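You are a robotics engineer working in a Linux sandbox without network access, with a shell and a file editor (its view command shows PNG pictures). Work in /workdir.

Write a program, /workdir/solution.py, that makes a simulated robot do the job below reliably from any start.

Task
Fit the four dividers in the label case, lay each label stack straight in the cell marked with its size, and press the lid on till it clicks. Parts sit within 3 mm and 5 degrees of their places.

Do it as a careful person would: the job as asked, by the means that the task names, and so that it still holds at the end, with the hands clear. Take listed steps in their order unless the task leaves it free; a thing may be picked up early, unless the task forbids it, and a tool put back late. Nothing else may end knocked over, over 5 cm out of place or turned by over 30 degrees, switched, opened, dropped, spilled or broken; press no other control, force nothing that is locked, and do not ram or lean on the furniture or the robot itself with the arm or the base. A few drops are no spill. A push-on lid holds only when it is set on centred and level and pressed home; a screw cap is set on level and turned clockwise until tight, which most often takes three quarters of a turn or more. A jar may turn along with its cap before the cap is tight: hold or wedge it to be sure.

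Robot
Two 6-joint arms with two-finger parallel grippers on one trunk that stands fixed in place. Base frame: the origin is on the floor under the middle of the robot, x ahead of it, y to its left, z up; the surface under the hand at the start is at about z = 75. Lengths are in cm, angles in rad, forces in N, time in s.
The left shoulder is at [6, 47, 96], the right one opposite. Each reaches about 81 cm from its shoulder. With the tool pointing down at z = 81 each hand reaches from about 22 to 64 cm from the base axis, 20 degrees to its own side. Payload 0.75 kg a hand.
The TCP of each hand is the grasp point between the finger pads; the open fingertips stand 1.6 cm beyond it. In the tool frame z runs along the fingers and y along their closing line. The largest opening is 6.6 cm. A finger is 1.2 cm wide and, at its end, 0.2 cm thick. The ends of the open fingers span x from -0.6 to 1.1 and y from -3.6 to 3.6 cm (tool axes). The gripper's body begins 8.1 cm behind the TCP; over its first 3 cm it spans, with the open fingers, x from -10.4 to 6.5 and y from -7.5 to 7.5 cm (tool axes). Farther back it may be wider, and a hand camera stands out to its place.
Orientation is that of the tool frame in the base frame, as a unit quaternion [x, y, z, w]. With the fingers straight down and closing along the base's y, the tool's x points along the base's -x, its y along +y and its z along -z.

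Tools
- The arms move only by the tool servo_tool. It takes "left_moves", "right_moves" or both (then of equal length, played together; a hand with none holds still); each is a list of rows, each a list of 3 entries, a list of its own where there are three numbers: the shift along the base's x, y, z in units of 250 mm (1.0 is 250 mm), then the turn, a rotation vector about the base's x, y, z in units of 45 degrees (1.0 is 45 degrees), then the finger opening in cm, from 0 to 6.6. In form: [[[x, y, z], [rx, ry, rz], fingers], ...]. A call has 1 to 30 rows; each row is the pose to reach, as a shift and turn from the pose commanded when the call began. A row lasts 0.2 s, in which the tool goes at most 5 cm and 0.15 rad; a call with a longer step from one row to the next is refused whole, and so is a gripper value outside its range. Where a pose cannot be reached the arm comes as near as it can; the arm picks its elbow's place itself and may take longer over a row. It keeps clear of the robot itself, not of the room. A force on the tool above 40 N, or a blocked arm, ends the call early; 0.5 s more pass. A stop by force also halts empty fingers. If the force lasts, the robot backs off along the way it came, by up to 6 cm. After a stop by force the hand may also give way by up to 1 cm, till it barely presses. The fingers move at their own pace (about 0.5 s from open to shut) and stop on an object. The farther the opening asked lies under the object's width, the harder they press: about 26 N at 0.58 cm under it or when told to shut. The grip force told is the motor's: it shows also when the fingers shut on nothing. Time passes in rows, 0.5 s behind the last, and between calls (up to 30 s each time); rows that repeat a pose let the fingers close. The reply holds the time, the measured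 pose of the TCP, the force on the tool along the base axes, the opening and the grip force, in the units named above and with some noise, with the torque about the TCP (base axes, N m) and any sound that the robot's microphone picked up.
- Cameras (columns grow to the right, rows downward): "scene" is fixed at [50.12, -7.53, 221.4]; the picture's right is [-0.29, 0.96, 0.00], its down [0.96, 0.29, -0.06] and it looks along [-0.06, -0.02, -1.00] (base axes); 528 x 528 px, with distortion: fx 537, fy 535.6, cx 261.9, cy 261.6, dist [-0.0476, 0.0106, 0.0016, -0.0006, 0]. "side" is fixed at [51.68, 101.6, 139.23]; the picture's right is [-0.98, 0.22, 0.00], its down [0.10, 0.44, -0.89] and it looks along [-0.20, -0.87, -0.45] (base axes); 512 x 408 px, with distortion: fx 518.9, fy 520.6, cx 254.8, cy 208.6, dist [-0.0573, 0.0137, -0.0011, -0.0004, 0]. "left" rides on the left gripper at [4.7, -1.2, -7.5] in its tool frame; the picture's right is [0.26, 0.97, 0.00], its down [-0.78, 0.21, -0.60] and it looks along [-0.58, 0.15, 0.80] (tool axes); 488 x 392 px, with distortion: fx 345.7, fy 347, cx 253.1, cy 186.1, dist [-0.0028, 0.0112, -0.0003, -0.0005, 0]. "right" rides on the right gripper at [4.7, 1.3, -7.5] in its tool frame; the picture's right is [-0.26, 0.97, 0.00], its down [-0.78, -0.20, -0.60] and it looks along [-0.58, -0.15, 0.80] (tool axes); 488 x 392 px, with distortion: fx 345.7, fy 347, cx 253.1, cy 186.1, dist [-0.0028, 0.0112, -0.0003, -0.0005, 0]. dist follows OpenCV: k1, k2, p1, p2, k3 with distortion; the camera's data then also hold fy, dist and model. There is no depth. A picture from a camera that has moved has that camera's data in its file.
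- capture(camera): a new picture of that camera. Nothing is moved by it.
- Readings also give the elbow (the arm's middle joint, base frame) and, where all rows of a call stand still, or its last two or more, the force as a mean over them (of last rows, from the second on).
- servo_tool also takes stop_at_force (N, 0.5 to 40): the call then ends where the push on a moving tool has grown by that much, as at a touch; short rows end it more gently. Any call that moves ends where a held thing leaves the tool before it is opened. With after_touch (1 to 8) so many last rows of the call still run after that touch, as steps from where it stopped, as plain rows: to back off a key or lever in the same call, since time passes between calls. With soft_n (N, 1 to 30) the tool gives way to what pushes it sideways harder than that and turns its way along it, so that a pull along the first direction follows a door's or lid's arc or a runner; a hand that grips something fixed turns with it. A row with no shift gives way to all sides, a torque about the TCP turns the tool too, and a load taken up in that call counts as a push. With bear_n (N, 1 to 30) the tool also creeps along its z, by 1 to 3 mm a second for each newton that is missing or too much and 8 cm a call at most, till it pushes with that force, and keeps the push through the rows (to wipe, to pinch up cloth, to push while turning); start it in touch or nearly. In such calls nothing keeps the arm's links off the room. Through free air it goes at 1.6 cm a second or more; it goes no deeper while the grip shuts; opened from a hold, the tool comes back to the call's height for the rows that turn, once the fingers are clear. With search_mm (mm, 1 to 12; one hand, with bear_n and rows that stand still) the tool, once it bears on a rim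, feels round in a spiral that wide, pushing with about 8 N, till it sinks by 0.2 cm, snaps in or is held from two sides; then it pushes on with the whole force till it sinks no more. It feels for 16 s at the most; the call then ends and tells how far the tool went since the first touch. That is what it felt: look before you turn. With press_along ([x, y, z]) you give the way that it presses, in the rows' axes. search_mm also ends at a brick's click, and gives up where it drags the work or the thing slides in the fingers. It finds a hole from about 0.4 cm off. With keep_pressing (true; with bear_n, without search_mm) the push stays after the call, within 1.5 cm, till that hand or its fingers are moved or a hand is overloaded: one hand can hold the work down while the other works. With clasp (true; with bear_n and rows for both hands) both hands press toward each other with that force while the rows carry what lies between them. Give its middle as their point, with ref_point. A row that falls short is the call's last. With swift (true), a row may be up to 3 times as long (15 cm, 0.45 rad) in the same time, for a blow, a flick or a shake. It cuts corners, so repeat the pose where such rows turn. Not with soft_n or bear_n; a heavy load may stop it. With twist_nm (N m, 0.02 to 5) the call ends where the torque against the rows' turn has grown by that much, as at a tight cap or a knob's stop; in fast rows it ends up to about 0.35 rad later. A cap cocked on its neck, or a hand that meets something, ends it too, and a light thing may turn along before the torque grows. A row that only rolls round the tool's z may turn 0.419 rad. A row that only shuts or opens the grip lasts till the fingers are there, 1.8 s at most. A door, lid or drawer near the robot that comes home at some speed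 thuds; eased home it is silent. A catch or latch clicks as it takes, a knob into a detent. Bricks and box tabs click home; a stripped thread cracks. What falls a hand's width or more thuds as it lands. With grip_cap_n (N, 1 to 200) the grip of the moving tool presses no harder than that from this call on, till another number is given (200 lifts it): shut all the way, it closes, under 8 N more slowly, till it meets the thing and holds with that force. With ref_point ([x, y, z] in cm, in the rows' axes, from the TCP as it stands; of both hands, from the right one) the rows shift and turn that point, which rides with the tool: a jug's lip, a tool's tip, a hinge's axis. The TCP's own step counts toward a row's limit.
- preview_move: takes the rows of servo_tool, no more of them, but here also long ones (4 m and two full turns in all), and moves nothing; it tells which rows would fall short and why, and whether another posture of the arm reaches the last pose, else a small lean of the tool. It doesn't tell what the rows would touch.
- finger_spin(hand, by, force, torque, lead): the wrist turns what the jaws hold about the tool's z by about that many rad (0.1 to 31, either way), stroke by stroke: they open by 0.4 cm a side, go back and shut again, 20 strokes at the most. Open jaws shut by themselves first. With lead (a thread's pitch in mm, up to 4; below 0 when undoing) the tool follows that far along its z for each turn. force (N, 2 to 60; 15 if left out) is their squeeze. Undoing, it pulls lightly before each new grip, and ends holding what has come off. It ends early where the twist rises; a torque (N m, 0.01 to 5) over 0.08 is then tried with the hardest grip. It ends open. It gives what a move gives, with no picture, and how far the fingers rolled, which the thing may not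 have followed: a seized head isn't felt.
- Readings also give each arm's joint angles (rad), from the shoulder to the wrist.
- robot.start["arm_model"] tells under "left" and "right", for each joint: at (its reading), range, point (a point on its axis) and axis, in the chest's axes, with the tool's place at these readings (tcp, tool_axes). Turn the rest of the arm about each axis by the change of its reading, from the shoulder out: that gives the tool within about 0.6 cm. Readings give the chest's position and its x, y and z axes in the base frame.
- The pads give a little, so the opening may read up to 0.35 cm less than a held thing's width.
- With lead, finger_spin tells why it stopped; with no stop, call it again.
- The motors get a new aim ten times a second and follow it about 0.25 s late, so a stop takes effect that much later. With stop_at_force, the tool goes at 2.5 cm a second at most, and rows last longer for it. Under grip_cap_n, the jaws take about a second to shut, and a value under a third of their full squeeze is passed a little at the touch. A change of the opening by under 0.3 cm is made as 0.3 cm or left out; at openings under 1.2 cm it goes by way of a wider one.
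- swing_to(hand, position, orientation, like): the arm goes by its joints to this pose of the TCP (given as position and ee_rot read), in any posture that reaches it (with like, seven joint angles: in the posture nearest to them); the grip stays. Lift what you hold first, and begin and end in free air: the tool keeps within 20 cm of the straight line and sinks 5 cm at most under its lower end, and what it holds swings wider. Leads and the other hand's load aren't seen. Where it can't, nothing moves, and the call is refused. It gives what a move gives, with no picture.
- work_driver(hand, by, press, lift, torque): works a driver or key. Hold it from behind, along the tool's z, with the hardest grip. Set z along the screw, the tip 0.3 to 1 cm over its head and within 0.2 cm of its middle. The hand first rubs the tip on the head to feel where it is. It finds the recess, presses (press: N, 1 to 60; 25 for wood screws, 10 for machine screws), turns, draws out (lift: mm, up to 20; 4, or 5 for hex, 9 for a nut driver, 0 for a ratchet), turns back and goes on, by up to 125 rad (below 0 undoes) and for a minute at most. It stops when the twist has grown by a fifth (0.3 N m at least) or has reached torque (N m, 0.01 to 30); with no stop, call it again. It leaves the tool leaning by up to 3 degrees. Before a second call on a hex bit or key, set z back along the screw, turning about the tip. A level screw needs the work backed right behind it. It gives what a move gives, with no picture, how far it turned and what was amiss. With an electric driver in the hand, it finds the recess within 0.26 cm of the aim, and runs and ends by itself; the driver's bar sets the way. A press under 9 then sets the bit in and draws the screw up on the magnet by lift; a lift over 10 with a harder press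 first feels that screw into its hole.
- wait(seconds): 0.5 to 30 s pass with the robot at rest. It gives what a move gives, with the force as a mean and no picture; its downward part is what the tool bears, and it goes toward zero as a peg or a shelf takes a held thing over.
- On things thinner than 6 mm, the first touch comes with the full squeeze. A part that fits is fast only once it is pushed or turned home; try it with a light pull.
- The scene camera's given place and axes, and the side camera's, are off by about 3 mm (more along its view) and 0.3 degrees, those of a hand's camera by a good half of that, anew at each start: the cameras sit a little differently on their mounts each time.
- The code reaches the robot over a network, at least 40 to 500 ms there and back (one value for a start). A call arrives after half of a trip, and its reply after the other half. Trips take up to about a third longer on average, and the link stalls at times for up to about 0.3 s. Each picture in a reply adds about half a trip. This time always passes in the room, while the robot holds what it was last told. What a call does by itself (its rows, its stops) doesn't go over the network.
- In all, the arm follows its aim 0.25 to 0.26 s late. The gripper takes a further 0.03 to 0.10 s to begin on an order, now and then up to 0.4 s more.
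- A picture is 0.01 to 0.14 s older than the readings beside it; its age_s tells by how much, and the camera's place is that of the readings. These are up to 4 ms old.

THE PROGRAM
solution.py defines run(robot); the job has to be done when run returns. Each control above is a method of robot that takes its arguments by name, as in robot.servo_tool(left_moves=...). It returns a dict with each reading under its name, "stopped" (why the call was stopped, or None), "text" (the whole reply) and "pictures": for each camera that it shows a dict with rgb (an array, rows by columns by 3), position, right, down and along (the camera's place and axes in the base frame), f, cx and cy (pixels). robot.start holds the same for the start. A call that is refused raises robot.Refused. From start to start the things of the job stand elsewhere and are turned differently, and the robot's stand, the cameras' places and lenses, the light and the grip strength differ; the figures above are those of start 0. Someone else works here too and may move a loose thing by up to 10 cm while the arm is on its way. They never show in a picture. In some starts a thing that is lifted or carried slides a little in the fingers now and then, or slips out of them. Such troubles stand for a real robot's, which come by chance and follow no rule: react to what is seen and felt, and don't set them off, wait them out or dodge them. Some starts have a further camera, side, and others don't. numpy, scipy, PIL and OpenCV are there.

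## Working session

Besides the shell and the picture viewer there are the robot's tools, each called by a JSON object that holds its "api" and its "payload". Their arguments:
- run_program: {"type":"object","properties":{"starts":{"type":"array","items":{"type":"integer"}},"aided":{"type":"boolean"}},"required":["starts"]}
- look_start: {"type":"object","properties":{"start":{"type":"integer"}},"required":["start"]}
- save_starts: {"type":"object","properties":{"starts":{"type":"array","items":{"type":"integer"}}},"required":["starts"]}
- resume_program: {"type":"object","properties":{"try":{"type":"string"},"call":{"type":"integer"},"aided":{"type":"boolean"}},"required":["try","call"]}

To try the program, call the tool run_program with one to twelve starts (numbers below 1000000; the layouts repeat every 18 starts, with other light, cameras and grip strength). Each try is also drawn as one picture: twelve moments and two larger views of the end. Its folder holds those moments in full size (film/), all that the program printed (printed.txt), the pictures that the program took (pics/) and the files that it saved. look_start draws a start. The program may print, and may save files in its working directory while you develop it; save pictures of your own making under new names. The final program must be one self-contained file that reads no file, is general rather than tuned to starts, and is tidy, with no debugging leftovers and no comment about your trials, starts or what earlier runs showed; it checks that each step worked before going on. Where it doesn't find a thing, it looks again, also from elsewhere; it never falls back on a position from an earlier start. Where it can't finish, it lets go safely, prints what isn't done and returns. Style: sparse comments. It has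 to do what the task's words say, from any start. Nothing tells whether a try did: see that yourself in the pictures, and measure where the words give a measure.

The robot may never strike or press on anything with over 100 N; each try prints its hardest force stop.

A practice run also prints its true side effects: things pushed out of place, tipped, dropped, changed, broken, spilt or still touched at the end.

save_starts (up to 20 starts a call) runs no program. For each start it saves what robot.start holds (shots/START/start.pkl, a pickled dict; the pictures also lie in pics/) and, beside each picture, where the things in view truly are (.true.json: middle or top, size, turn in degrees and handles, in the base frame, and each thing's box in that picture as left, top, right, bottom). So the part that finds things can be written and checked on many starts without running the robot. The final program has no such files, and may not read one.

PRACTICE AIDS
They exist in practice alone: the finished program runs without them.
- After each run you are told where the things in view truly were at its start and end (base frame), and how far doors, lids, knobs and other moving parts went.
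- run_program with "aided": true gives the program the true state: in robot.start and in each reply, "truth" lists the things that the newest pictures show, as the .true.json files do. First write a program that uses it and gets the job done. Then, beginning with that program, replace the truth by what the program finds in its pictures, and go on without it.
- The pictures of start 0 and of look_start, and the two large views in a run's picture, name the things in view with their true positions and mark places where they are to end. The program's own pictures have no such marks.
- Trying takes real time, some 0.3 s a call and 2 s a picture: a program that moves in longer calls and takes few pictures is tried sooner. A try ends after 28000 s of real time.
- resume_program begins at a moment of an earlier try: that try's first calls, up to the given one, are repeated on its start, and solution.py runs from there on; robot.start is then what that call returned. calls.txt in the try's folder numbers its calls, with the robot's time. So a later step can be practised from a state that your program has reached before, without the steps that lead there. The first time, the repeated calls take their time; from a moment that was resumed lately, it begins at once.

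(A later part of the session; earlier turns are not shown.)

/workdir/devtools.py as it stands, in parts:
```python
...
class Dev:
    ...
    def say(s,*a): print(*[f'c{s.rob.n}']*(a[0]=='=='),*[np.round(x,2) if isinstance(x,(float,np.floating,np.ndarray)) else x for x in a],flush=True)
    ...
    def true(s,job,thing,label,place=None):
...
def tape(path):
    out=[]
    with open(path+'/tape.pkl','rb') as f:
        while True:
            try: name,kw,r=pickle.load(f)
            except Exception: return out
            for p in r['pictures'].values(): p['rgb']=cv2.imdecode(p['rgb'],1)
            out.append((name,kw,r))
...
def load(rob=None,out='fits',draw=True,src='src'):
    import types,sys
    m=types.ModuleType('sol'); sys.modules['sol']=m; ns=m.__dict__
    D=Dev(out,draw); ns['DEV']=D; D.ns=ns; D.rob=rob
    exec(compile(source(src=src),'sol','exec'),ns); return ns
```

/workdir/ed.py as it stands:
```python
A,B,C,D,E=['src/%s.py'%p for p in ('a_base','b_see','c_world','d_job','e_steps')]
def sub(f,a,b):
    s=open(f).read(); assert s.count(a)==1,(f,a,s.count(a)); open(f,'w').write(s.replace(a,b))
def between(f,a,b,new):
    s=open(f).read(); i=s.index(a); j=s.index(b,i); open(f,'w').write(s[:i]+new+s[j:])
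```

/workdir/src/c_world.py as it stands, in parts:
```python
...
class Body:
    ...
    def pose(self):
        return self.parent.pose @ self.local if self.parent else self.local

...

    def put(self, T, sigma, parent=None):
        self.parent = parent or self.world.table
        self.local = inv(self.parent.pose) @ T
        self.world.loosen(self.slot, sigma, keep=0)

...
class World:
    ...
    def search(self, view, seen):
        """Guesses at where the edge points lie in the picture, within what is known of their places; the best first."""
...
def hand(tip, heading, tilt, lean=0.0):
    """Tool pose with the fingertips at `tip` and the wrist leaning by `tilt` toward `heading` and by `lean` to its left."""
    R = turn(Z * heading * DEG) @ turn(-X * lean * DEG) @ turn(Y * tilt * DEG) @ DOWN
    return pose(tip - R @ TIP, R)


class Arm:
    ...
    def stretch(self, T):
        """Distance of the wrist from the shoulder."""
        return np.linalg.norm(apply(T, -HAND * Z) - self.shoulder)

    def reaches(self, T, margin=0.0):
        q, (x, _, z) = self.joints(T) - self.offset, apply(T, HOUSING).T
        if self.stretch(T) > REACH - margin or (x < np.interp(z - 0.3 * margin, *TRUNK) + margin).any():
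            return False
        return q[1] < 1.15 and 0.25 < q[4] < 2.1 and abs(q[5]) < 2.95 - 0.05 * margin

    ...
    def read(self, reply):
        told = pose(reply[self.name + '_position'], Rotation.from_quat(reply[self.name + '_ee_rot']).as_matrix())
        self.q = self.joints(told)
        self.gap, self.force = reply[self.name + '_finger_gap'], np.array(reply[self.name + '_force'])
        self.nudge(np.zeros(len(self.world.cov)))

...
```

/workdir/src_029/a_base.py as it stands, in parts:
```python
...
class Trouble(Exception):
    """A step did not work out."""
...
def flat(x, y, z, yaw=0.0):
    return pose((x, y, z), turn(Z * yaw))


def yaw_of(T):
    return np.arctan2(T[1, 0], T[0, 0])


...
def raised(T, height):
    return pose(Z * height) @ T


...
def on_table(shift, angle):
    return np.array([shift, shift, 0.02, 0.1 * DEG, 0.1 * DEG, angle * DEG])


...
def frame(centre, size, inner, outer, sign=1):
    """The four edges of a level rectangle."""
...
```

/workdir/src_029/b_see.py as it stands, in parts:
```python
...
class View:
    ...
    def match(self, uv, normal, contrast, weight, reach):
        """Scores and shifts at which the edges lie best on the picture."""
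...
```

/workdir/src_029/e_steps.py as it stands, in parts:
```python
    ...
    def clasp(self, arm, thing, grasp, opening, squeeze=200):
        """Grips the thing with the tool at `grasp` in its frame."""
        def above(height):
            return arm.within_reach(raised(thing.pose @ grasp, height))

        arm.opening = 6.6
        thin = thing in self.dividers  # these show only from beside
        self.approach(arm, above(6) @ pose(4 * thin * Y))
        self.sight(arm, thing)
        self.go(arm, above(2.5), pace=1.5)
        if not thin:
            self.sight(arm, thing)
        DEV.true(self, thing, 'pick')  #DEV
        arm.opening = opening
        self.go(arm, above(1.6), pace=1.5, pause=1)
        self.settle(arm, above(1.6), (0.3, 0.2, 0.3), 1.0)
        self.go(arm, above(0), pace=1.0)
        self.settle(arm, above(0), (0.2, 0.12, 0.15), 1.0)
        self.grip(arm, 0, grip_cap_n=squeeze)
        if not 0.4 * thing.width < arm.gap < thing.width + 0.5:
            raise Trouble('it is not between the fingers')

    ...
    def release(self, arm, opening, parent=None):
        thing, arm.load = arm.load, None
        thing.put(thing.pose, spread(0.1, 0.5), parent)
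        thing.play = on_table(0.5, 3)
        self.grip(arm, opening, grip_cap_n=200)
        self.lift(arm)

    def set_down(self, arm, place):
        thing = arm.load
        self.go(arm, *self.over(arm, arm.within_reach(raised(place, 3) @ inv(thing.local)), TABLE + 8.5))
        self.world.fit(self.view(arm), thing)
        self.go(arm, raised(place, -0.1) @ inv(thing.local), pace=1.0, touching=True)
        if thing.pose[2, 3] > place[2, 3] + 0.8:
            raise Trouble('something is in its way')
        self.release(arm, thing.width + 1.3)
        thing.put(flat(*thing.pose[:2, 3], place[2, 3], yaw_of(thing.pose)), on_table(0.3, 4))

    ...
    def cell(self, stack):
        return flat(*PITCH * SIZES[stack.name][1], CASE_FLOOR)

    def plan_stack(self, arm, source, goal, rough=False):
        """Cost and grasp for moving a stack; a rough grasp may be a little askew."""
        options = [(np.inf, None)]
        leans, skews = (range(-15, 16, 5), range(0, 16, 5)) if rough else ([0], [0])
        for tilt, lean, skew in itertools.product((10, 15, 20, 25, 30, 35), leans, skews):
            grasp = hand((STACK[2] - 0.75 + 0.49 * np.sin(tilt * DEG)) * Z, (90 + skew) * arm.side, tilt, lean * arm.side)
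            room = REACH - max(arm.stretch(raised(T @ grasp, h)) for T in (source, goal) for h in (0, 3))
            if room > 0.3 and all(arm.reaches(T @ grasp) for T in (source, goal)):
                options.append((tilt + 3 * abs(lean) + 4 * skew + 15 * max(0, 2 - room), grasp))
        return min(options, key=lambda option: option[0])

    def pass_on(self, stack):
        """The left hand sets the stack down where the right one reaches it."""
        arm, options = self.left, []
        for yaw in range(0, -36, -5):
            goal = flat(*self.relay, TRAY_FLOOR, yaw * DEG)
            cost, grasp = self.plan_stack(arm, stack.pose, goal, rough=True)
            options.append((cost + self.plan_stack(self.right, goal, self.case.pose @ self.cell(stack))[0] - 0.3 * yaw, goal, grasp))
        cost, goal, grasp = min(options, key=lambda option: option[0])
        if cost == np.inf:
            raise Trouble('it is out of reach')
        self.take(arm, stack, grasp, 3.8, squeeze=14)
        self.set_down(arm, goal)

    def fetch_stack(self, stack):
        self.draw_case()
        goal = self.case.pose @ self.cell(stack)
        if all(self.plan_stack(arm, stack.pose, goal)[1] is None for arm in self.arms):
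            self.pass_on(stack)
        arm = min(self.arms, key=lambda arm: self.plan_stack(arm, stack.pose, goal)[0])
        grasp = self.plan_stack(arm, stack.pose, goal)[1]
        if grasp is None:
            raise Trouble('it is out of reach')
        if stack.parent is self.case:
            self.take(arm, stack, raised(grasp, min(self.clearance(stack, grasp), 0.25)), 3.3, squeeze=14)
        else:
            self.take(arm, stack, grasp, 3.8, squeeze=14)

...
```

```bash
cd /workdir && export OMP_NUM_THREADS=1; cp -r src src_030; python - <<'EOF'
from ed import *
between(E,"    def plan_stack(self","    def fetch_stack",'''    def plan_stack(self, arm, source, goal, rough=False):
        """Cost and grasp for moving a stack; a rough grasp may be a little askew, or take the stack by its ends."""
        options, tilts = [(np.inf, None)], range(10, 36, 5)
        ways = itertools.product(tilts, [0], [90], [0])
        if rough:
            ways = [*itertools.product(tilts, range(-15, 16, 5), [90], (0, 5, 10, 15)),
                    *itertools.product([*tilts, 40], (-5, 0), [180], (0, -5, -10))]
        for tilt, lean, heading, skew in ways:
            tip = (STACK[2] - 0.75 + 0.49 * np.sin(tilt * DEG)) * Z
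            grasp = hand(tip, (heading + skew) * arm.side, tilt, lean * arm.side)
            room = REACH - max(arm.stretch(raised(T @ grasp, h)) for T in (source, goal) for h in (0, 3))
            if room > 0.3 and all(arm.reaches(T @ grasp) for T in (source, goal)):
                options.append((tilt + 3 * abs(lean) + 4 * abs(skew) + 30 * (heading > 90) + 15 * max(0, 2 - room), grasp))
        return min(options, key=lambda option: option[0])

    def pass_on(self, stack):
        """One hand sets the stack down where the right one gets a straight hold of it."""
        options = []
        for arm, yaw in itertools.product(self.arms, range(0, -36, -5)):
            goal = flat(*self.relay, TRAY_FLOOR, yaw * DEG)
            onward = self.plan_stack(self.right, goal, self.case.pose @ self.cell(stack))[0]
            if onward < np.inf:
                cost, grasp = self.plan_stack(arm, stack.pose, goal, rough=True)
                options.append((cost + onward - 0.3 * yaw, arm, goal, grasp))
        cost, arm, goal, grasp = min(options, key=lambda option: option[0], default=[np.inf] * 4)
        if cost == np.inf:
            raise Trouble('it is out of reach')
        DEV.say('pass', arm.name, cost, Rotation.from_matrix(grasp[:3, :3] @ DOWN).as_euler('ZXY') / DEG, yaw_of(goal) / DEG)  #DEV
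        self.take(arm, stack, grasp, stack.across(grasp) + 1.1, squeeze=14)
        self.set_down(arm, goal)

''')
sub(E,"if not 0.4 * thing.width < arm.gap < thing.width + 0.5:","if not 0.4 * thing.width < arm.gap < thing.across(grasp) + 0.5:")
sub(E,"self.release(arm, thing.width + 1.3)","self.release(arm, arm.gap + 1.3)")
sub(C,'''    def put(self, T, sigma, parent=None):
''','''    def across(self, grasp):
        """Its size along the closing line of a tool at `grasp` in its frame."""
        return self.size[abs(grasp[:2, 1]).argmax()]

    def put(self, T, sigma, parent=None):
''')
EOF
cat > t54.py <<'EOF'
import devtools,numpy as np,pickle,json,time
class R:
    class Refused(Exception): pass
class Stop(Exception): pass
ns=devtools.load(None,'/tmp/fits'); globals().update({k:v for k,v in ns.items() if not k.startswith('__')})
names='S,M,L,XL,XXL,XXXL,4XL,5XL,6XL'.split(',')
for n in range(18):
    r=R(); r.start=pickle.load(open(f'shots/{n}/start.pkl','rb')); DEV.rob=r
    tr=json.load(open(f'shots/{n}/pics/000_scene.true.json')); tr=tr['things'] if isinstance(tr,dict) else tr
    job=Job(r); st=[t for t in tr if t['name']=='label stack']; c=[t for t in tr if t['name']=='label case']
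    if len(st)<9 or not c: print(n,'only',len(st)); 
    if not c: continue
    c=c[0]; job.case.put(flat(min(c['centre'][0],49.5),c['centre'][1],75,np.radians(c['yaw']+90)),on_table(.1,1))
    job.relay=min((np.array(t['centre'][:2]) for t in st),key=sum)-.5
    def take(*a,**k): raise Stop
    job.take=take
    print('layout',n,c['centre'],'relay',job.relay)
    for t,nm in zip(st,names):
        s=[b for b in job.stacks if b.name==nm][0]; s.put(flat(*t['centre'][:2],75.4,np.radians(t['yaw']+90)),on_table(.1,1))
        goal=job.case.pose@job.cell(s)
        if all(job.plan_stack(a,s.pose,goal)[1] is None for a in job.arms):
            print('  ',nm,t['centre'][:2],t['yaw']+90,end=' '); t0=time.time()
            try: job.pass_on(s)
            except Stop: pass
            except Trouble as e: print(e)
print(time.time()-t0)
EOF
python t54.py | grep -v "\[ *90\. .* 0\. .*\] " | cut -c1-120
```

```text
layout 0 [46.7, -11.6, 76.5] relay [37.2  5.9]
   M [37.7, 22.6] -3.0 Traceback (most recent call last):
  File "/workdir/t54.py", line 23, in <module>
    try: job.pass_on(s)
         ~~~~~~~~~~~^^^
  File "sol", line 1309, in pass_on
  File "/workdir/devtools.py", line 10, in say
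    def say(s,*a): print(*[f'c{s.rob.n}']*(a[0]=='=='),*[np.round(x,2) if isinstance(x,(float,np.floating,np.ndarray)) else x for x in a],flush=True)
                               ^^^^^^^
AttributeError: 'R' object has no attribute 'n'
```

```bash
cd /workdir && export OMP_NUM_THREADS=1; sed -i 's/^class R:/class R:\n    n=0/' t54.py; python t54.py > o.txt; grep -c pass o.txt; awk '/pass/{ if ($0 ~ /pass left/) { split($0,a,"pass left "); split(a[2],b," "); if (b[1]+0<75) next } } {print}' o.txt | cut -c1-120
```

```text
65
layout 0 [46.7, -11.6, 76.5] relay [37.2  5.9]
layout 1 [42.0, -5.1, 76.5] relay [31.3 10.9]
layout 2 [36.3, -11.4, 76.5] relay [28.3  5.4]
layout 3 [43.6, -15.9, 76.5] relay [36.3  0.7]
layout 4 [52.3, -11.8, 76.5] relay [42.3  5.1]
layout 5 [50.5, -6.0, 76.5] relay [43.7 10.3]
   S [50.3, 10.5] 2.0 it is out of reach
   XXXL [56.4, 10.3] -6.0 pass left 86.69 [90. -5. 30.] -20.0
layout 6 [41.8, -1.1, 76.5] relay [36.3 16.2]
layout 7 [50.5, -15.3, 76.5] relay [42.2  0.9]
   XXXL [54.9, 1.3] -4.0 pass left 90.67 [180.   0.  40.] 0.0
layout 8 [42.8, -6.0, 76.5] relay [32.  10.7]
layout 9 [48.1, -23.0, 76.5] relay [35.9 -4.1]
layout 10 [45.4, -16.1, 76.5] relay [35.1  1.4]
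layout 11 [50.0, -11.8, 76.5] relay [42.9  5.7]
   XXXL [55.5, 5.4] -7.0 pass left 88.0 [180.   0.  30.] -10.0
layout 12 [41.6, -11.7, 76.5] relay [33.8  4.5]
layout 13 [37.9, -6.8, 76.5] relay [30.6 11.3]
layout 14 [52.0, -10.1, 76.5] relay [41.3  6.4]
layout 15 [32.2, -1.0, 76.5] relay [27.1 14.8]
layout 16 [53.3, -11.3, 76.5] relay [48.5  6.3]
   S [55.1, 6.1] 0.0 pass left 84.86 [90.  0. 35.] -20.0
   L [61.9, 14.0] -6.0 pass left 100.44 [180.   0.  25.] -20.0
   XXL [62.5, 22.0] 2.0 pass left 86.2 [ 90. -10.  15.] -20.0
   XXXL [61.2, 5.6] -8.0 pass left 122.35 [180.   0.  40.] -20.0
layout 17 [45.5, -21.4, 76.5] relay [37.4 -3.4]
0.4464538097381592
```

```bash
cd /workdir && export OMP_NUM_THREADS=1; cat summ.py; python summ.py 030 | cut -c1-220; cat runs/030_start3018/printed.txt | tail -5; ls runs/030_start3018; cat exp.py wrapper.py
```

```text
import sys,re,glob
for d in sorted(glob.glob(f'runs/{sys.argv[1]}_*'),key=lambda d:int(d.split('start')[1])):
    L=open(d+'/log.txt').read().splitlines()
    t=[l for l in L if l.startswith('  t') and l[3].isdigit()]
    print('##',d,t[-1].split()[:2] if t else '', 'fits',sum(l.startswith('  fit') for l in L),'FAIL',sum(l.endswith('FAIL') for l in L))
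    head=''; pl=[]
    for l in L:
        if re.match(r'c\d+ ==',l): head=l
        elif l.startswith('placed'):
            m=re.search(r'true \[(.*?)\] (\S+) (\S+)',l)
            if m:
                x=[float(v) for v in m.group(1).split()]; pl.append(f"{head.split()[2][:5]}:{(x[0]**2+x[1]**2)**.5:.2f}/{m.group(2)}"+(f"/z{x[2]:.1f}t{m.group(3)}" if abs(x[2])>.11 or int(m.group(3))>1 else ''))
        elif l.startswith('  missed'): print('   ',head,'missed')
        elif l.startswith('snapped False') or l.startswith('draw'): print('   ',head,l[:100])
        elif re.match(r'[\w ]+: |gave up|Traceback|  File|\w+Error|not found',l): print('   ',head,'|',l[:200])
    print('   ',' '.join(pl))
## runs/030_start3013 ['t681', 'c468'] fits 160 FAIL 4
    XL:0.08/0 S:0.06/0 5XL:0.12/-1 6XL:0.15/1 XXXL:0.01/0 L:0.15/0 M:0.10/1 4XL:0.19/1 XXL:0.14/0 lid:0.00/0
## runs/030_start3014 ['t571', 'c429'] fits 137 FAIL 3
    XL:0.14/0 S:0.14/0 5XL:0.00/0 6XL:0.00/0 XXXL:0.00/0 L:0.10/0 M:0.10/0 4XL:0.14/0 XXL:0.14/0 lid:0.00/0
## runs/030_start3018 ['t613', 'c454'] fits 142 FAIL 2
    XL:0.01/0 S:0.09/-1 5XL:0.01/-1 6XL:0.14/1 XXXL:0.10/0 L:0.21/-1 M:0.09/0 4XL:0.21/0 XXL:0.14/0 lid:0.00/0
## runs/030_start3019 ['t613', 'c436'] fits 154 FAIL 4
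    XL:0.06/1 S:0.10/1 5XL:0.12/1 6XL:0.10/0 XXXL:0.08/0 L:0.05/0 M:0.18/0 4XL:0.04/0 XXL:0.10/0 lid:0.00/0
## runs/030_start3020 ['t816', 'c538'] fits 176 FAIL 3
    c15 == long divider 0 draw -2.5
    c15 == long divider 0 missed
    c70 == long divider 0 | long divider: it does not meet the wall
    XL:0.10/-1 S:0.14/-1 5XL:0.10/-1 6XL:0.01/1 XXXL:0.11/0 L:0.09/-1 M:0.01/0 4XL:0.11/0 XXL:0.10/0 lid:0.00/0
## runs/030_start3021 ['t550', 'c403'] fits 144 FAIL 10
    c203 == S 0 | S: the S is not where it was
    XL:0.09/1 S:0.09/0 5XL:0.17/0 6XL:0.03/0 XXXL:0.02/0 L:0.05/0 M:0.10/0 4XL:0.05/0 XXL:0.10/0 lid:0.00/0
## runs/030_start3022 ['t561', 'c388'] fits 115 FAIL 6
    c15 == long divider 0 draw -3.0
    c216 == S 0 | S: it lies askew
    c359 == XXXL 0 | XXXL: it is out of reach
    c359 == XXXL 1 | XXXL: it is out of reach
    c362 == XXXL 2 | XXXL: it is out of reach
    c365 == XXXL 3 | XXXL: it is out of reach
    c380 == XXXL 4 | XXXL: it is out of reach
    c383 == XXXL 5 | XXXL: it is out of reach
    c383 == XXXL 5 | gave up on the XXXL; not done: L, M, XXXL, XXL, 4XL, lid
    XL:0.07/0 S:0.21/-1 S:0.13/0 5XL:0.05/0 6XL:0.03/1
## runs/030_start3023 ['t713', 'c440'] fits 139 FAIL 3
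    c60 == long divider 0 missed
    XL:0.05/0 S:0.17/0 5XL:0.09/0 6XL:0.07/0 XXXL:0.05/0 L:0.10/0 M:0.09/0 4XL:0.11/0 XXL:0.10/0 lid:0.00/0
## runs/030_start3024 ['t744', 'c498'] fits 157 FAIL 9
    c143 == short divider 0 missed
    c423 == XXL 0 | XXL: the XXL is not where it was
    XL:0.09/0 S:0.11/0 5XL:0.10/0 6XL:0.09/0 XXXL:0.09/0 L:0.01/0 M:0.10/0 4XL:0.19/-1 XXL:0.00/0 lid:0.00/0
## runs/030_start3025 ['t678', 'c459'] fits 173 FAIL 7
    c211 == S 0 | S: the S is not where it was
    c341 == M 0 | M: it lies askew
    XL:0.09/0 S:0.01/0 5XL:0.01/0 6XL:0.01/0 XXXL:0.09/-1 L:0.09/-1 M:0.20/1 M:0.11/0 4XL:0.01/-1 XXL:0.00/0 lid:0.00/0
## runs/030_start3026 ['t625', 'c434'] fits 152 FAIL 6
    c284 == L 0 | L: the L is not where it was
    XL:0.09/-1 S:0.02/0 5XL:0.10/0 6XL:0.21/-1 XXXL:0.10/0 L:0.04/-1 M:0.10/0 4XL:0.09/0 XXL:0.10/0 lid:0.00/0
## runs/030_start3027 ['t714', 'c463'] fits 188 FAIL 6
    XL:0.16/0 S:0.16/0 5XL:0.10/0 6XL:0.10/1 XXXL:0.05/0 L:0.03/0 M:0.17/0 4XL:0.03/0 XXL:0.00/0 lid:0.00/0
calls.txt
film
film.png
fits
job141.pkl
job15.pkl
job183.pkl
job203.pkl
job227.pkl
job247.pkl
job285.pkl
job3.pkl
job307.pkl
job345.pkl
job378.pkl
job404.pkl
job426.pkl
job56.pkl
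job99.pkl
log.txt
pics
printed.txt
solution.py
tape.pkl
def main(ns,robot):
    ns['run'](robot); robot.capture(camera='scene')
import sys; sys.path.insert(0,'/workdir')
import devtools, contextlib, traceback
def run(robot):
    rob=devtools.Recorder(robot); ns=devtools.load(rob); e={}
    with open('log.txt','w') as f, contextlib.redirect_stdout(f):
        try:
            exec(open('/workdir/exp.py').read(),e); e['main'](ns,rob)
        except Exception: traceback.print_exc(file=f)
```

```bash
cd /workdir && export OMP_NUM_THREADS=1; cat > t55.py <<'EOF'
import re,glob,sys,numpy as np
np.set_printoptions(precision=3,suppress=True)
rows=[]
for d in sorted(sum([glob.glob(f'runs/{a}_*') for a in sys.argv[1:]],[])):
    head=''
    for l in open(d+'/log.txt'):
        if re.match(r'c\d+ ==',l): head=l.split()[2]
        if l.startswith('  down') and head not in('long','short'):
            dn=[float(v) for v in re.search(r'\[(.*?)\]',l).group(1).split()]
        m=re.match(r'placed \[(.*?)\] true \[(.*?)\]',l)
        if m and head not in('long','short','lid'):
            e=[float(v) for v in m.group(1).split()]; t=[float(v) for v in m.group(2).split()]
            rows.append((head,d,e[0],e[1],t[0],t[1],dn[0],dn[1]))
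a=np.array([r[2:] for r in rows]); print(len(a))
print('est',a[:,:2].mean(0),a[:,:2].std(0),'true',a[:,2:4].mean(0),a[:,2:4].std(0),'diff',(a[:,:2]-a[:,2:4]).mean(0),(a[:,:2]-a[:,2:4]).std(0))
print(np.histogram(np.hypot(*a[:,:2].T),[0,.05,.1,.15,.175,.2,.25,.3,1])[0])
for n in 'S M L XL XXL XXXL 4XL 5XL 6XL'.split():
    b=np.array([r[2:] for r in rows if r[0]==n]); print(n,'est',b[:,:2].mean(0),b[:,:2].std(0),'true',b[:,2:4].mean(0),b[:,2:4].std(0),'down',b[:,4:].mean(0))
EOF
python t55.py 028 029 030; grep -n "== 4XL" -A 32 runs/030_start3018/log.txt | cut -c1-140 | tail -14; python - <<'EOF'
import devtools
t=devtools.tape('runs/030_start3018')
import numpy as np
for i,(n,k,r) in enumerate(t):
    if i>395 and r.get('truth'):
        tr=r['truth']; tr=tr['things'] if isinstance(tr,dict) else tr
        print(i,[(x['name'][6:11],x['centre'][:2],x['yaw']) for x in tr if x['name']=='label case' or (x['name']=='label stack' and x['centre'][0]<37 and -8<x['centre'][1]<0)])
EOF
```

```text
265
est [-0.009 -0.005] [0.085 0.05 ] true [-0.02 -0.01] [0.095 0.068] diff [0.011 0.005] [0.047 0.045]
[ 78 121  45  10   3   2   3   3]
S est [-0.077 -0.016] [0.102 0.04 ] true [-0.073 -0.024] [0.105 0.059] down [0.001 0.   ]
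M est [-0.042  0.009] [0.07 0.06] true [-0.049 -0.004] [0.079 0.075] down [-0.007 -0.008]
L est [-0.047  0.004] [0.111 0.035] true [-0.055  0.011] [0.125 0.057] down [ 0. -0.]
XL est [-0.023 -0.011] [0.052 0.055] true [-0.032 -0.022] [0.08  0.063] down [-0.002 -0.005]
XXL est [0.024 0.006] [0.064 0.054] true [0.011 0.006] [0.073 0.073] down [0.019 0.008]
XXXL est [0.019 0.005] [0.064 0.051] true [-0.005 -0.001] [0.086 0.062] down [ 0.012 -0.013]
4XL est [ 0.005 -0.002] [0.057 0.06 ] true [ 0.001 -0.006] [0.097 0.07 ] down [-0.006  0.009]
5XL est [ 0.036 -0.021] [0.072 0.04 ] true [ 0.011 -0.027] [0.071 0.067] down [ 0.    -0.011]
6XL est [ 0.032 -0.011] [0.062 0.045] true [ 0.019 -0.017] [0.065 0.072] down [ 0.01  -0.006]
537-  fit123 l 4XL n31 share 0.94 0.89 rms 0.13 sur 0 hue 1.00 
538-  rel [ 0.15  0.09  3.21  0.06 -0.18  0.01] true [0.21 0.09 3.2 ] 0 0
539-  t530 c393 l n4 [34.9 -4.9 80.2] err [-0.3 -0.1  2.6] [-0.6  0.  -0.3] F [-0. -0.  2.] g 2.64  
540-  t532 c394 l n4 [35.1 -5.  79.5] err [ 1.8 -2.1  4.2] [-0.5 -0.4 -0.3] F [-1.  1.  1.] g 2.64  
541-  t532 c395 l n2 [34.9 -4.7 78.8] err [ 0.1  1.  -1.7] [0.4 0.2 0.3] F [ 1. -0.  4.] g 2.64  
542-  t534 c396 l n2 [34.9 -4.7 78.8] err [-0.1  1.1 -1.7] [0.3 0.1 0.1] F [ 5. -7. -1.] g 2.64  
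543-    trim 3 [0.11 0.18] -0.05
544-  down [-0.18  0.14 -0.02  0.42 -0.03  0.05] 0.12
545-  t539 c401 l n1 [34.9 -4.8 78.8] err [0. 0. 0.] [0. 0. 0.] F [ 4. -6. -2.] g 3.04  
546-  t541 c402 l n5 [34.6 -4.7 81.3] err [-2.5  0.4 -4.9] [ 0.9  0.4 -0. ] F [ 2. -1. -4.] g 3.04  
547-  t542 c403 l n2 [33.3 -6.8 84.7] err [-0.6 -1.4  3.5] [-0.6 -0.5 -0.1] F [-4.  6.  0.] g 6.6  
548-  fit124 l case n64 share 0.98 0.95 rms 0.22 sur 0 hue 1.00 
549-  fit125 l 4XL n46 share 1.00 1.00 rms 0.12 sur 0 hue 1.00 
550-placed [-0.14  0.09 -0.   -0.    0.    0.07] true [-0.19  0.09  0.  ] 0 0
396 [('case', [40.5, -11.7], -89.0), ('stack', [35.3, -5.6], -89.0)]
397 [('case', [40.5, -11.7], -89.0), ('stack', [35.2, -5.8], -90.0)]
398 [('case', [40.5, -11.7], -89.0), ('stack', [35.3, -5.7], -89.0)]
399 [('case', [40.5, -11.7], -89.0), ('stack', [35.3, -5.8], -90.0)]
400 [('case', [40.5, -11.7], -89.0), ('stack', [35.1, -5.6], -89.0)]
401 [('case', [40.5, -11.7], -89.0), ('stack', [35.1, -5.6], -89.0)]
402 [('case', [40.5, -11.7], -89.0), ('stack', [35.1, -5.6], -89.0)]
403 [('case', [40.5, -11.7], -89.0), ('stack', [35.1, -5.6], -89.0)]
404 [('case', [40.5, -11.7], -89.0), ('stack', [35.1, -5.6], -89.0)]
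405 [('case', [40.5, -11.7], -89.0), ('stack', [35.1, -5.6], -89.0)]
406 [('case', [40.5, -11.7], -89.0), ('stack', [35.1, -5.6], -89.0)]
407 [('case', [40.5, -11.7], -89.0), ('stack', [35.1, -5.6], -89.0)]
408 [('case', [40.5, -11.7], -89.0), ('stack', [35.1, -5.6], -89.0)]
409 [('case', [40.5, -11.7], -89.0), ('stack', [35.1, -5.6], -89.0)]
410 [('case', [40.5, -11.7], -89.0), ('stack', [35.1, -5.6], -89.0)]
411 [('case', [40.5, -11.7], -89.0), ('stack', [35.1, -5.6], -89.0)]
412 [('case', [40.5, -11.7], -89.0), ('stack', [35.1, -5.6], -89.0)]
413 [('case', [40.5, -11.7], -89.0), ('stack', [35.1, -5.6], -89.0)]
414 [('case', [40.5, -11.7], -89.0), ('stack', [35.1, -5.6], -89.0)]
415 [('case', [40.5, -11.7], -89.0), ('stack', [35.1, -5.6], -89.0)]
416 [('case', [40.5, -11.7], -89.0), ('stack', [35.1, -5.6], -89.0)]
417 [('case', [40.5, -11.7], -89.0), ('stack', [35.1, -5.6], -89.0)]
418 [('case', [40.5, -11.7], -89.0), ('stack', [35.1, -5.6], -89.0)]
419 [('case', [40.5, -11.7], -89.0), ('stack', [35.1, -5.6], -89.0)]
420 [('case', [40.5, -11.7], -89.0), ('stack', [35.1, -5.6], -89.0)]
421 [('case', [40.5, -11.7], -89.0), ('stack', [35.1, -5.6], -89.0)]
422 [('case', [40.5, -11.7], -89.0), ('stack', [35.1, -5.6], -89.0)]
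423 [('case', [40.5, -11.7], -89.0), ('stack', [35.1, -5.6], -89.0)]
424 [('case', [40.5, -11.7], -89.0), ('stack', [35.1, -5.6], -89.0)]
425 [('case', [40.5, -11.7], -89.0), ('stack', [35.1, -5.6], -89.0)]
426 [('case', [40.5, -11.7], -89.0), ('stack', [35.1, -5.6], -89.0)]
427 [('case', [40.5, -11.7], -89.0), ('stack', [35.1, -5.6], -89.0)]
428 [('case', [40.5, -11.7], -89.0), ('stack', [35.1, -5.6], -89.0)]
429 [('case', [40.5, -11.7], -89.0), ('stack', [35.1, -5.6], -89.0)]
430 [('case', [40.5, -11.7], -89.0), ('stack', [35.1, -5.6], -89.0)]
431 [('case', [40.5, -11.7], -89.0), ('stack', [35.1, -5.6], -89.0)]
432 [('case', [40.5, -11.7], -89.0), ('stack', [35.1, -5.6], -89.0)]
433 [('case', [40.5, -11.7], -89.0), ('stack', [35.1, -5.6], -89.0)]
434 [('case', [40.5, -11.7], -89.0), ('stack', [35.1, -5.6], -89.0)]
435 [('case', [40.5, -11.7], -89.0), ('stack', [35.1, -5.6], -89.0)]
436 [('case', [40.5, -11.7], -89.0), ('stack', [35.1, -5.6], -89.0)]
437 [('case', [40.5, -11.7], -89.0), ('stack', [35.1, -5.6], -89.0)]
438 [('case', [40.5, -11.7], -89.0), ('stack', [35.1, -5.6], -89.0)]
439 [('case', [40.5, -11.7], -89.0), ('stack', [35.1, -5.6], -89.0)]
440 [('case', [40.5, -11.7], -89.0), ('stack', [35.1, -5.6], -89.0)]
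441 [('case', [40.5, -11.7], -89.0), ('stack', [35.1, -5.6], -89.0)]
442 [('case', [40.5, -11.7], -89.0), ('stack', [35.1, -5.6], -89.0)]
443 [('case', [40.5, -11.7], -89.0), ('stack', [35.2, -5.6], -89.0)]
444 [('case', [40.5, -12.0], -89.0), ('stack', [35.2, -5.6], -89.0)]
445 [('case', [40.5, -12.0], -89.0), ('stack', [35.2, -5.6], -89.0)]
446 [('case', [40.5, -12.0], -89.0), ('stack', [35.2, -5.6], -89.0)]
447 [('case', [40.5, -12.0], -89.0), ('stack', [35.2, -5.7], -89.0)]
448 [('case', [40.5, -12.0], -89.0), ('stack', [35.1, -5.7], -89.0)]
449 [('case', [40.5, -12.0], -89.0), ('stack', [35.1, -5.7], -89.0)]
450 [('case', [40.5, -12.0], -89.0), ('stack', [35.1, -5.7], -89.0)]
451 [('case', [40.5, -12.0], -89.0), ('stack', [35.1, -5.7], -89.0)]
452 [('case', [40.5, -12.0], -89.0), ('stack', [35.1, -5.7], -89.0)]
453 [('case', [40.5, -12.0], -89.0), ('stack', [35.1, -5.7], -89.0)]
454 [('case', [40.5, -12.0], -89.0), ('stack', [35.1, -5.7], -89.0)]
455 [('case', [40.5, -12.0], -89.0), ('stack', [35.1, -5.7], -89.0)]
```

```bash
cd /workdir && export OMP_NUM_THREADS=1; grep -n "== lid" -A 70 runs/030_start3018/log.txt | cut -c1-160 | tail -52; cat > t56.py <<'EOF'
import devtools,glob,re,sys,pickle,numpy as np
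np.set_printoptions(precision=2,suppress=True,linewidth=200)
def things(r):
    tr=r.get('truth'); return (tr['things'] if isinstance(tr,dict) else tr) if tr else []
def rel(tr):
    c=[t for t in tr if t['name']=='label case']
    if not c: return None
    c=c[0]; a=np.radians(c['yaw']+90); R=np.array([[np.cos(a),-np.sin(a)],[np.sin(a),np.cos(a)]]); out={}
    for t in tr:
        if t['name']=='label stack':
            p=(np.array(t['centre'][:2])-c['centre'][:2])@R; k=np.round(p/(5.1,6.1))
            if abs(k).max()<=1: out[tuple(k.astype(int))]=p-k*(5.1,6.1)
    return c,out
for d in sorted(sum([glob.glob(f'runs/{a}_*') for a in sys.argv[1:]],[])):
    m=re.findall(r'c(\d+) == lid 0',open(d+'/log.txt').read())
    if not m: continue
    n0=int(m[0]); f=open(d+'/tape.pkl','rb'); T=[]
    while True:
        try: T.append(rel(things(pickle.load(f)[2])))
        except Exception: break
    S=[x for x in T[n0-3:] if x and len(x[1])>=7]
    if not S: continue
    (c0,a),(c1,b)=S[0],S[-1]; ks=[k for k in a if k in b]
    print(d[5:],'case moved',np.subtract(c1['centre'],c0['centre'])[:2],c1['yaw']-c0['yaw'],'mean shift',np.mean([b[k]-a[k] for k in ks],0),'worst %.2f -> %.2f'%tuple(max(np.hypot(*v) for v in q.values()) for q in (a,b)),len(b))
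EOF
python t56.py 028 029 030
```

```text
580:c426 == lid 0
581-  t572 c427 r n5 [ 39.7 -50.9  84.1] err [-1.9  1.8 -1.6] [0.2 0.3 0.3] F [0. 0. 2.] g 6.6  
582-  t572 c427 l n11 [34.5 21.5 93.3] err [ 5.2  0.1 17.1] [-1.3 -0.6  0.1] F [ 4. -2. -0.] g 6.6  
583-  fit134 r lid n111 share 0.91 0.79 rms 0.27 sur 7 hue 1.00 
584-  t574 c429 r n3 [ 39.3 -51.6  80.8] err [ 0.2 -1.3  0.2] [-0.2  0.   0.4] F [2. 1. 2.] g 6.6  
585-  fit135 r lid n96 share 0.90 0.82 rms 0.34 sur 1 hue 1.00 
586-  pick true-est [ 0.5  -0.01]
587-  t575 c431 r n1 [ 39.3 -51.6  79.9] err [ 0.4 -0.7  0.2] [ 0.1 -0.3 -0.1] F [2. 0. 2.] g 3.5  
588-  t576 c432 r n2 [ 39.2 -51.5  78.4] err [-1.3 -0.1  0.9] [-0.  -0.1  0.1] F [ 2. -0.  2.] g 3.5  
589-  t577 c433 r n2 [ 39.2 -51.5  78.3] err [-1.1 -0.2 -0. ] [-0.   0.1 -0. ] F [-4.  1.  1.] g 3.5  
590-  t578 c434 r n1 [ 39.2 -51.5  78.3] err [0. 0. 0.] [0. 0. 0.] F [-4. -1.  2.] g 1.32  
591-  t580 c435 r n5 [ 39.3 -51.4  81.3] err [ 0.4  0.8 -0.1] [0.2 0.  0.3] F [-1. -0. -5.] g 1.32  
592-  t586 c436 r n13 [ 40.  -12.1  84.2] err [ 0.2 -4.1 -5.3] [-1.7  0.1 -0.2] F [-4. -5.  0.] g 1.32  
593-  t586 c436 l n26 [29.8  2.9 90.8] err [-2.3 -1.4 -6.8] [ 1.9  1.4 -0.1] F [-2.  4.  0.] g 6.6  
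594-  fit136 l case n221 share 0.95 0.91 rms 0.27 sur 1 hue 1.00 
595-  fit137 l lid n168 share 0.68 0.65 rms 0.44 sur 2 hue 1.00 
596-  fit138 l lid n175 share 0.63 0.61 rms 0.53 sur 10 hue 1.00 
597-  rel [-0.06 -0.46  4.09 -2.5  -0.19 -0.11] true [-0.01 -0.4   3.62] 0 2
598-  t588 c438 r n1 [ 40.3 -11.9  82.6] err [ 1.9 -1.4 -0.6] [ 0.2 -0.1 -0.4] F [0. 1. 1.] g 1.32  
599-  t588 c438 l n7 [40.1  6.3 91.4] err [-0.3  1.1 -0.6] [-0.3  1.2 -0.5] F [-3.  2.  1.] g 6.6  
600-  fit139 l case n123 share 0.99 0.96 rms 0.32 sur 1 hue 1.00 
601-  fit140 l lid n149 share 0.85 0.76 rms 0.46 sur 1 hue 1.00 
602-  rel [ 0.24 -0.09  2.5   0.37 -0.07 -0.35] true [ 0.2  -0.2   2.32] -1 0
603-  t590 c440 r n1 [ 40.  -11.7  81.1] err [ 0.1  0.5 -0. ] [ 0.1 -0.1 -0.1] F [0. 1. 1.] g 1.32  
604-  fit141 l case n55 share 0.94 0.91 rms 0.52 sur 5 hue 1.00 
605-  fit142 l lid n156 share 0.73 0.58 rms 0.21 sur 5 hue 1.00 
606-  rel [ 0.    0.23  1.06 -0.35 -0.11 -0.32] true [0.   0.   0.92] 0 0
607-  t591 c442 r n2 [ 40.1 -12.   80.8] err [ 0.3 -0.6 -1. ] [-0.1  0.1 -0.1] F [ 5.  6. -2.] g 1.32  
608-  t592 c443 r n4 [ 40.1 -12.   80.5] err [ 0.7 -0.3  3.8] [ 0.4  0.  -0. ] F [-0. -1.  6.] g 1.32  
609-  press [-1.3  0.  11.6] [ 40.04 -11.96  80.27] False
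610-  press [ 3.   2.9 16.1] [ 40.03 -11.96  80.26] False
611-  press [-0.2  0.4 17.4] [ 40.02 -11.97  80.26] False
612-  press [ 1.6  2.1 22.3] [ 40.02 -11.97  80.24] False
613-  press [ 2.   1.6 26. ] [ 40.06 -11.95  80.14] True
614-snapped True [ 2.   1.6 26. ] [ 0.04  0.05  0.13  0.61 -0.23 -0.08]
615-  t598 c449 r n1 [ 40.1 -12.   80.2] err [ 0.1 -0.2  0.1] [0.1 0.1 0. ] F [ 1.  2. 10.] g 1.32  
616-  t600 c450 r n1 [ 40.  -12.   80.1] err [0. 0. 0.] [0. 0. 0.] F [2. 1. 3.] g 3.52  
617-  t601 c451 r n5 [ 39.9 -12.   83. ] err [-0.7 -0.3 -0.9] [0.2 0.1 0.5] F [-0. -1. -3.] g 3.52  
618-placed [ 0.05  0.03  0.14  0.7  -0.16 -0.08] true [0.   0.   0.02] 0 0
619-  t609 c453 l n33 [  3.5  22.3 100.7] err [3.1 0.1 9.3] [ 2.4  0.5 -0.3] F [ 0. -4.  0.] g 6.6  
620-  t613 c454 r n16 [  3.8 -21.9 100.7] err [6.6 3.2 9.9] [ 1.2 -0.4 -0.4] F [-0.  3.  2.] g 3.52  
028_start3000 case moved [1. 0.] 0.0 mean shift [-0.17  0.02] worst 0.10 -> 0.30 9
028_start3001 case moved [ 0.1 -0.1] 0.0 mean shift [-0.1  -0.03] worst 0.16 -> 0.22 9
028_start3002 case moved [0. 0.] 0.0 mean shift [-0.04 -0.03] worst 0.22 -> 0.14 9
028_start3003 case moved [0.8 0. ] 1.0 mean shift [-0.    0.03] worst 0.15 -> 0.22 9
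028_start3004 case moved [0. 0.] 0.0 mean shift [ 0.   -0.03] worst 0.17 -> 0.17 9
028_start3005 case moved [ 0.  -0.1] 0.0 mean shift [-0.01  0.09] worst 0.15 -> 0.17 9
028_start3006 case moved [0.1 0. ] 0.0 mean shift [-0.07 -0.  ] worst 0.21 -> 0.21 9
028_start3007 case moved [-0.1 -0.1] 0.0 mean shift [0.03 0.02] worst 0.21 -> 0.21 9
029_start3008 case moved [-0.6 -0.1] 0.0 mean shift [-0.02  0.08] worst 0.22 -> 0.17 9
029_start3009 case moved [ 0.  -0.2] 0.0 mean shift [0.01 0.06] worst 0.15 -> 0.28 9
029_start3010 case moved [-0.2  0. ] -1.0 mean shift [0.08 0.01] worst 0.18 -> 0.20 9
029_start3011 case moved [0.8 0.1] 0.0 mean shift [-0.07 -0.07] worst 0.15 -> 0.23 9
029_start3012 case moved [ 0.  -0.2] 0.0 mean shift [-0.03  0.08] worst 0.16 -> 0.23 9
029_start3013 case moved [ 0.  -0.1] 0.0 mean shift [-0.01  0.09] worst 0.23 -> 0.21 9
029_start3015 case moved [0. 0.] 0.0 mean shift [ 0.   -0.03] worst 0.20 -> 0.16 9
029_start3016 case moved [ 0.  -0.1] 0.0 mean shift [-0.1   0.02] worst 0.12 -> 0.19 9
029_start3017 case moved [-0.5  0. ] 0.0 mean shift [0.04 0.04] worst 0.14 -> 0.15 9
030_start3013 case moved [0.1 0. ] 0.0 mean shift [0.05 0.08] worst 0.19 -> 0.16 9
030_start3014 case moved [-0.1  0. ] 0.0 mean shift [ 0.   -0.07] worst 0.14 -> 0.22 9
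030_start3018 case moved [ 0.  -0.3] 0.0 mean shift [0.06 0.14] worst 0.21 -> 0.35 9
030_start3019 case moved [-0.7 -0.1] -1.0 mean shift [0.09 0.02] worst 0.17 -> 0.16 9
030_start3020 case moved [-0.1 -0.2] 0.0 mean shift [-0.    0.03] worst 0.11 -> 0.20 9
030_start3021 case moved [-0.3 -0.1] 0.0 mean shift [0.12 0.05] worst 0.14 -> 0.21 9
030_start3023 case moved [-0.4 -0.1] 0.0 mean shift [0.1  0.01] worst 0.15 -> 0.20 9
030_start3024 case moved [ 0.1 -0.1] 0.0 mean shift [-0.06  0.03] worst 0.20 -> 0.15 9
030_start3025 case moved [0.1 0. ] 0.0 mean shift [-0. -0.] worst 0.11 -> 0.11 9
030_start3026 case moved [ 0.  -0.1] 0.0 mean shift [-0.01  0.01] worst 0.21 -> 0.21 9
030_start3027 case moved [ 0.  -0.1] 0.0 mean shift [0.01 0.01] worst 0.17 -> 0.17 9
```

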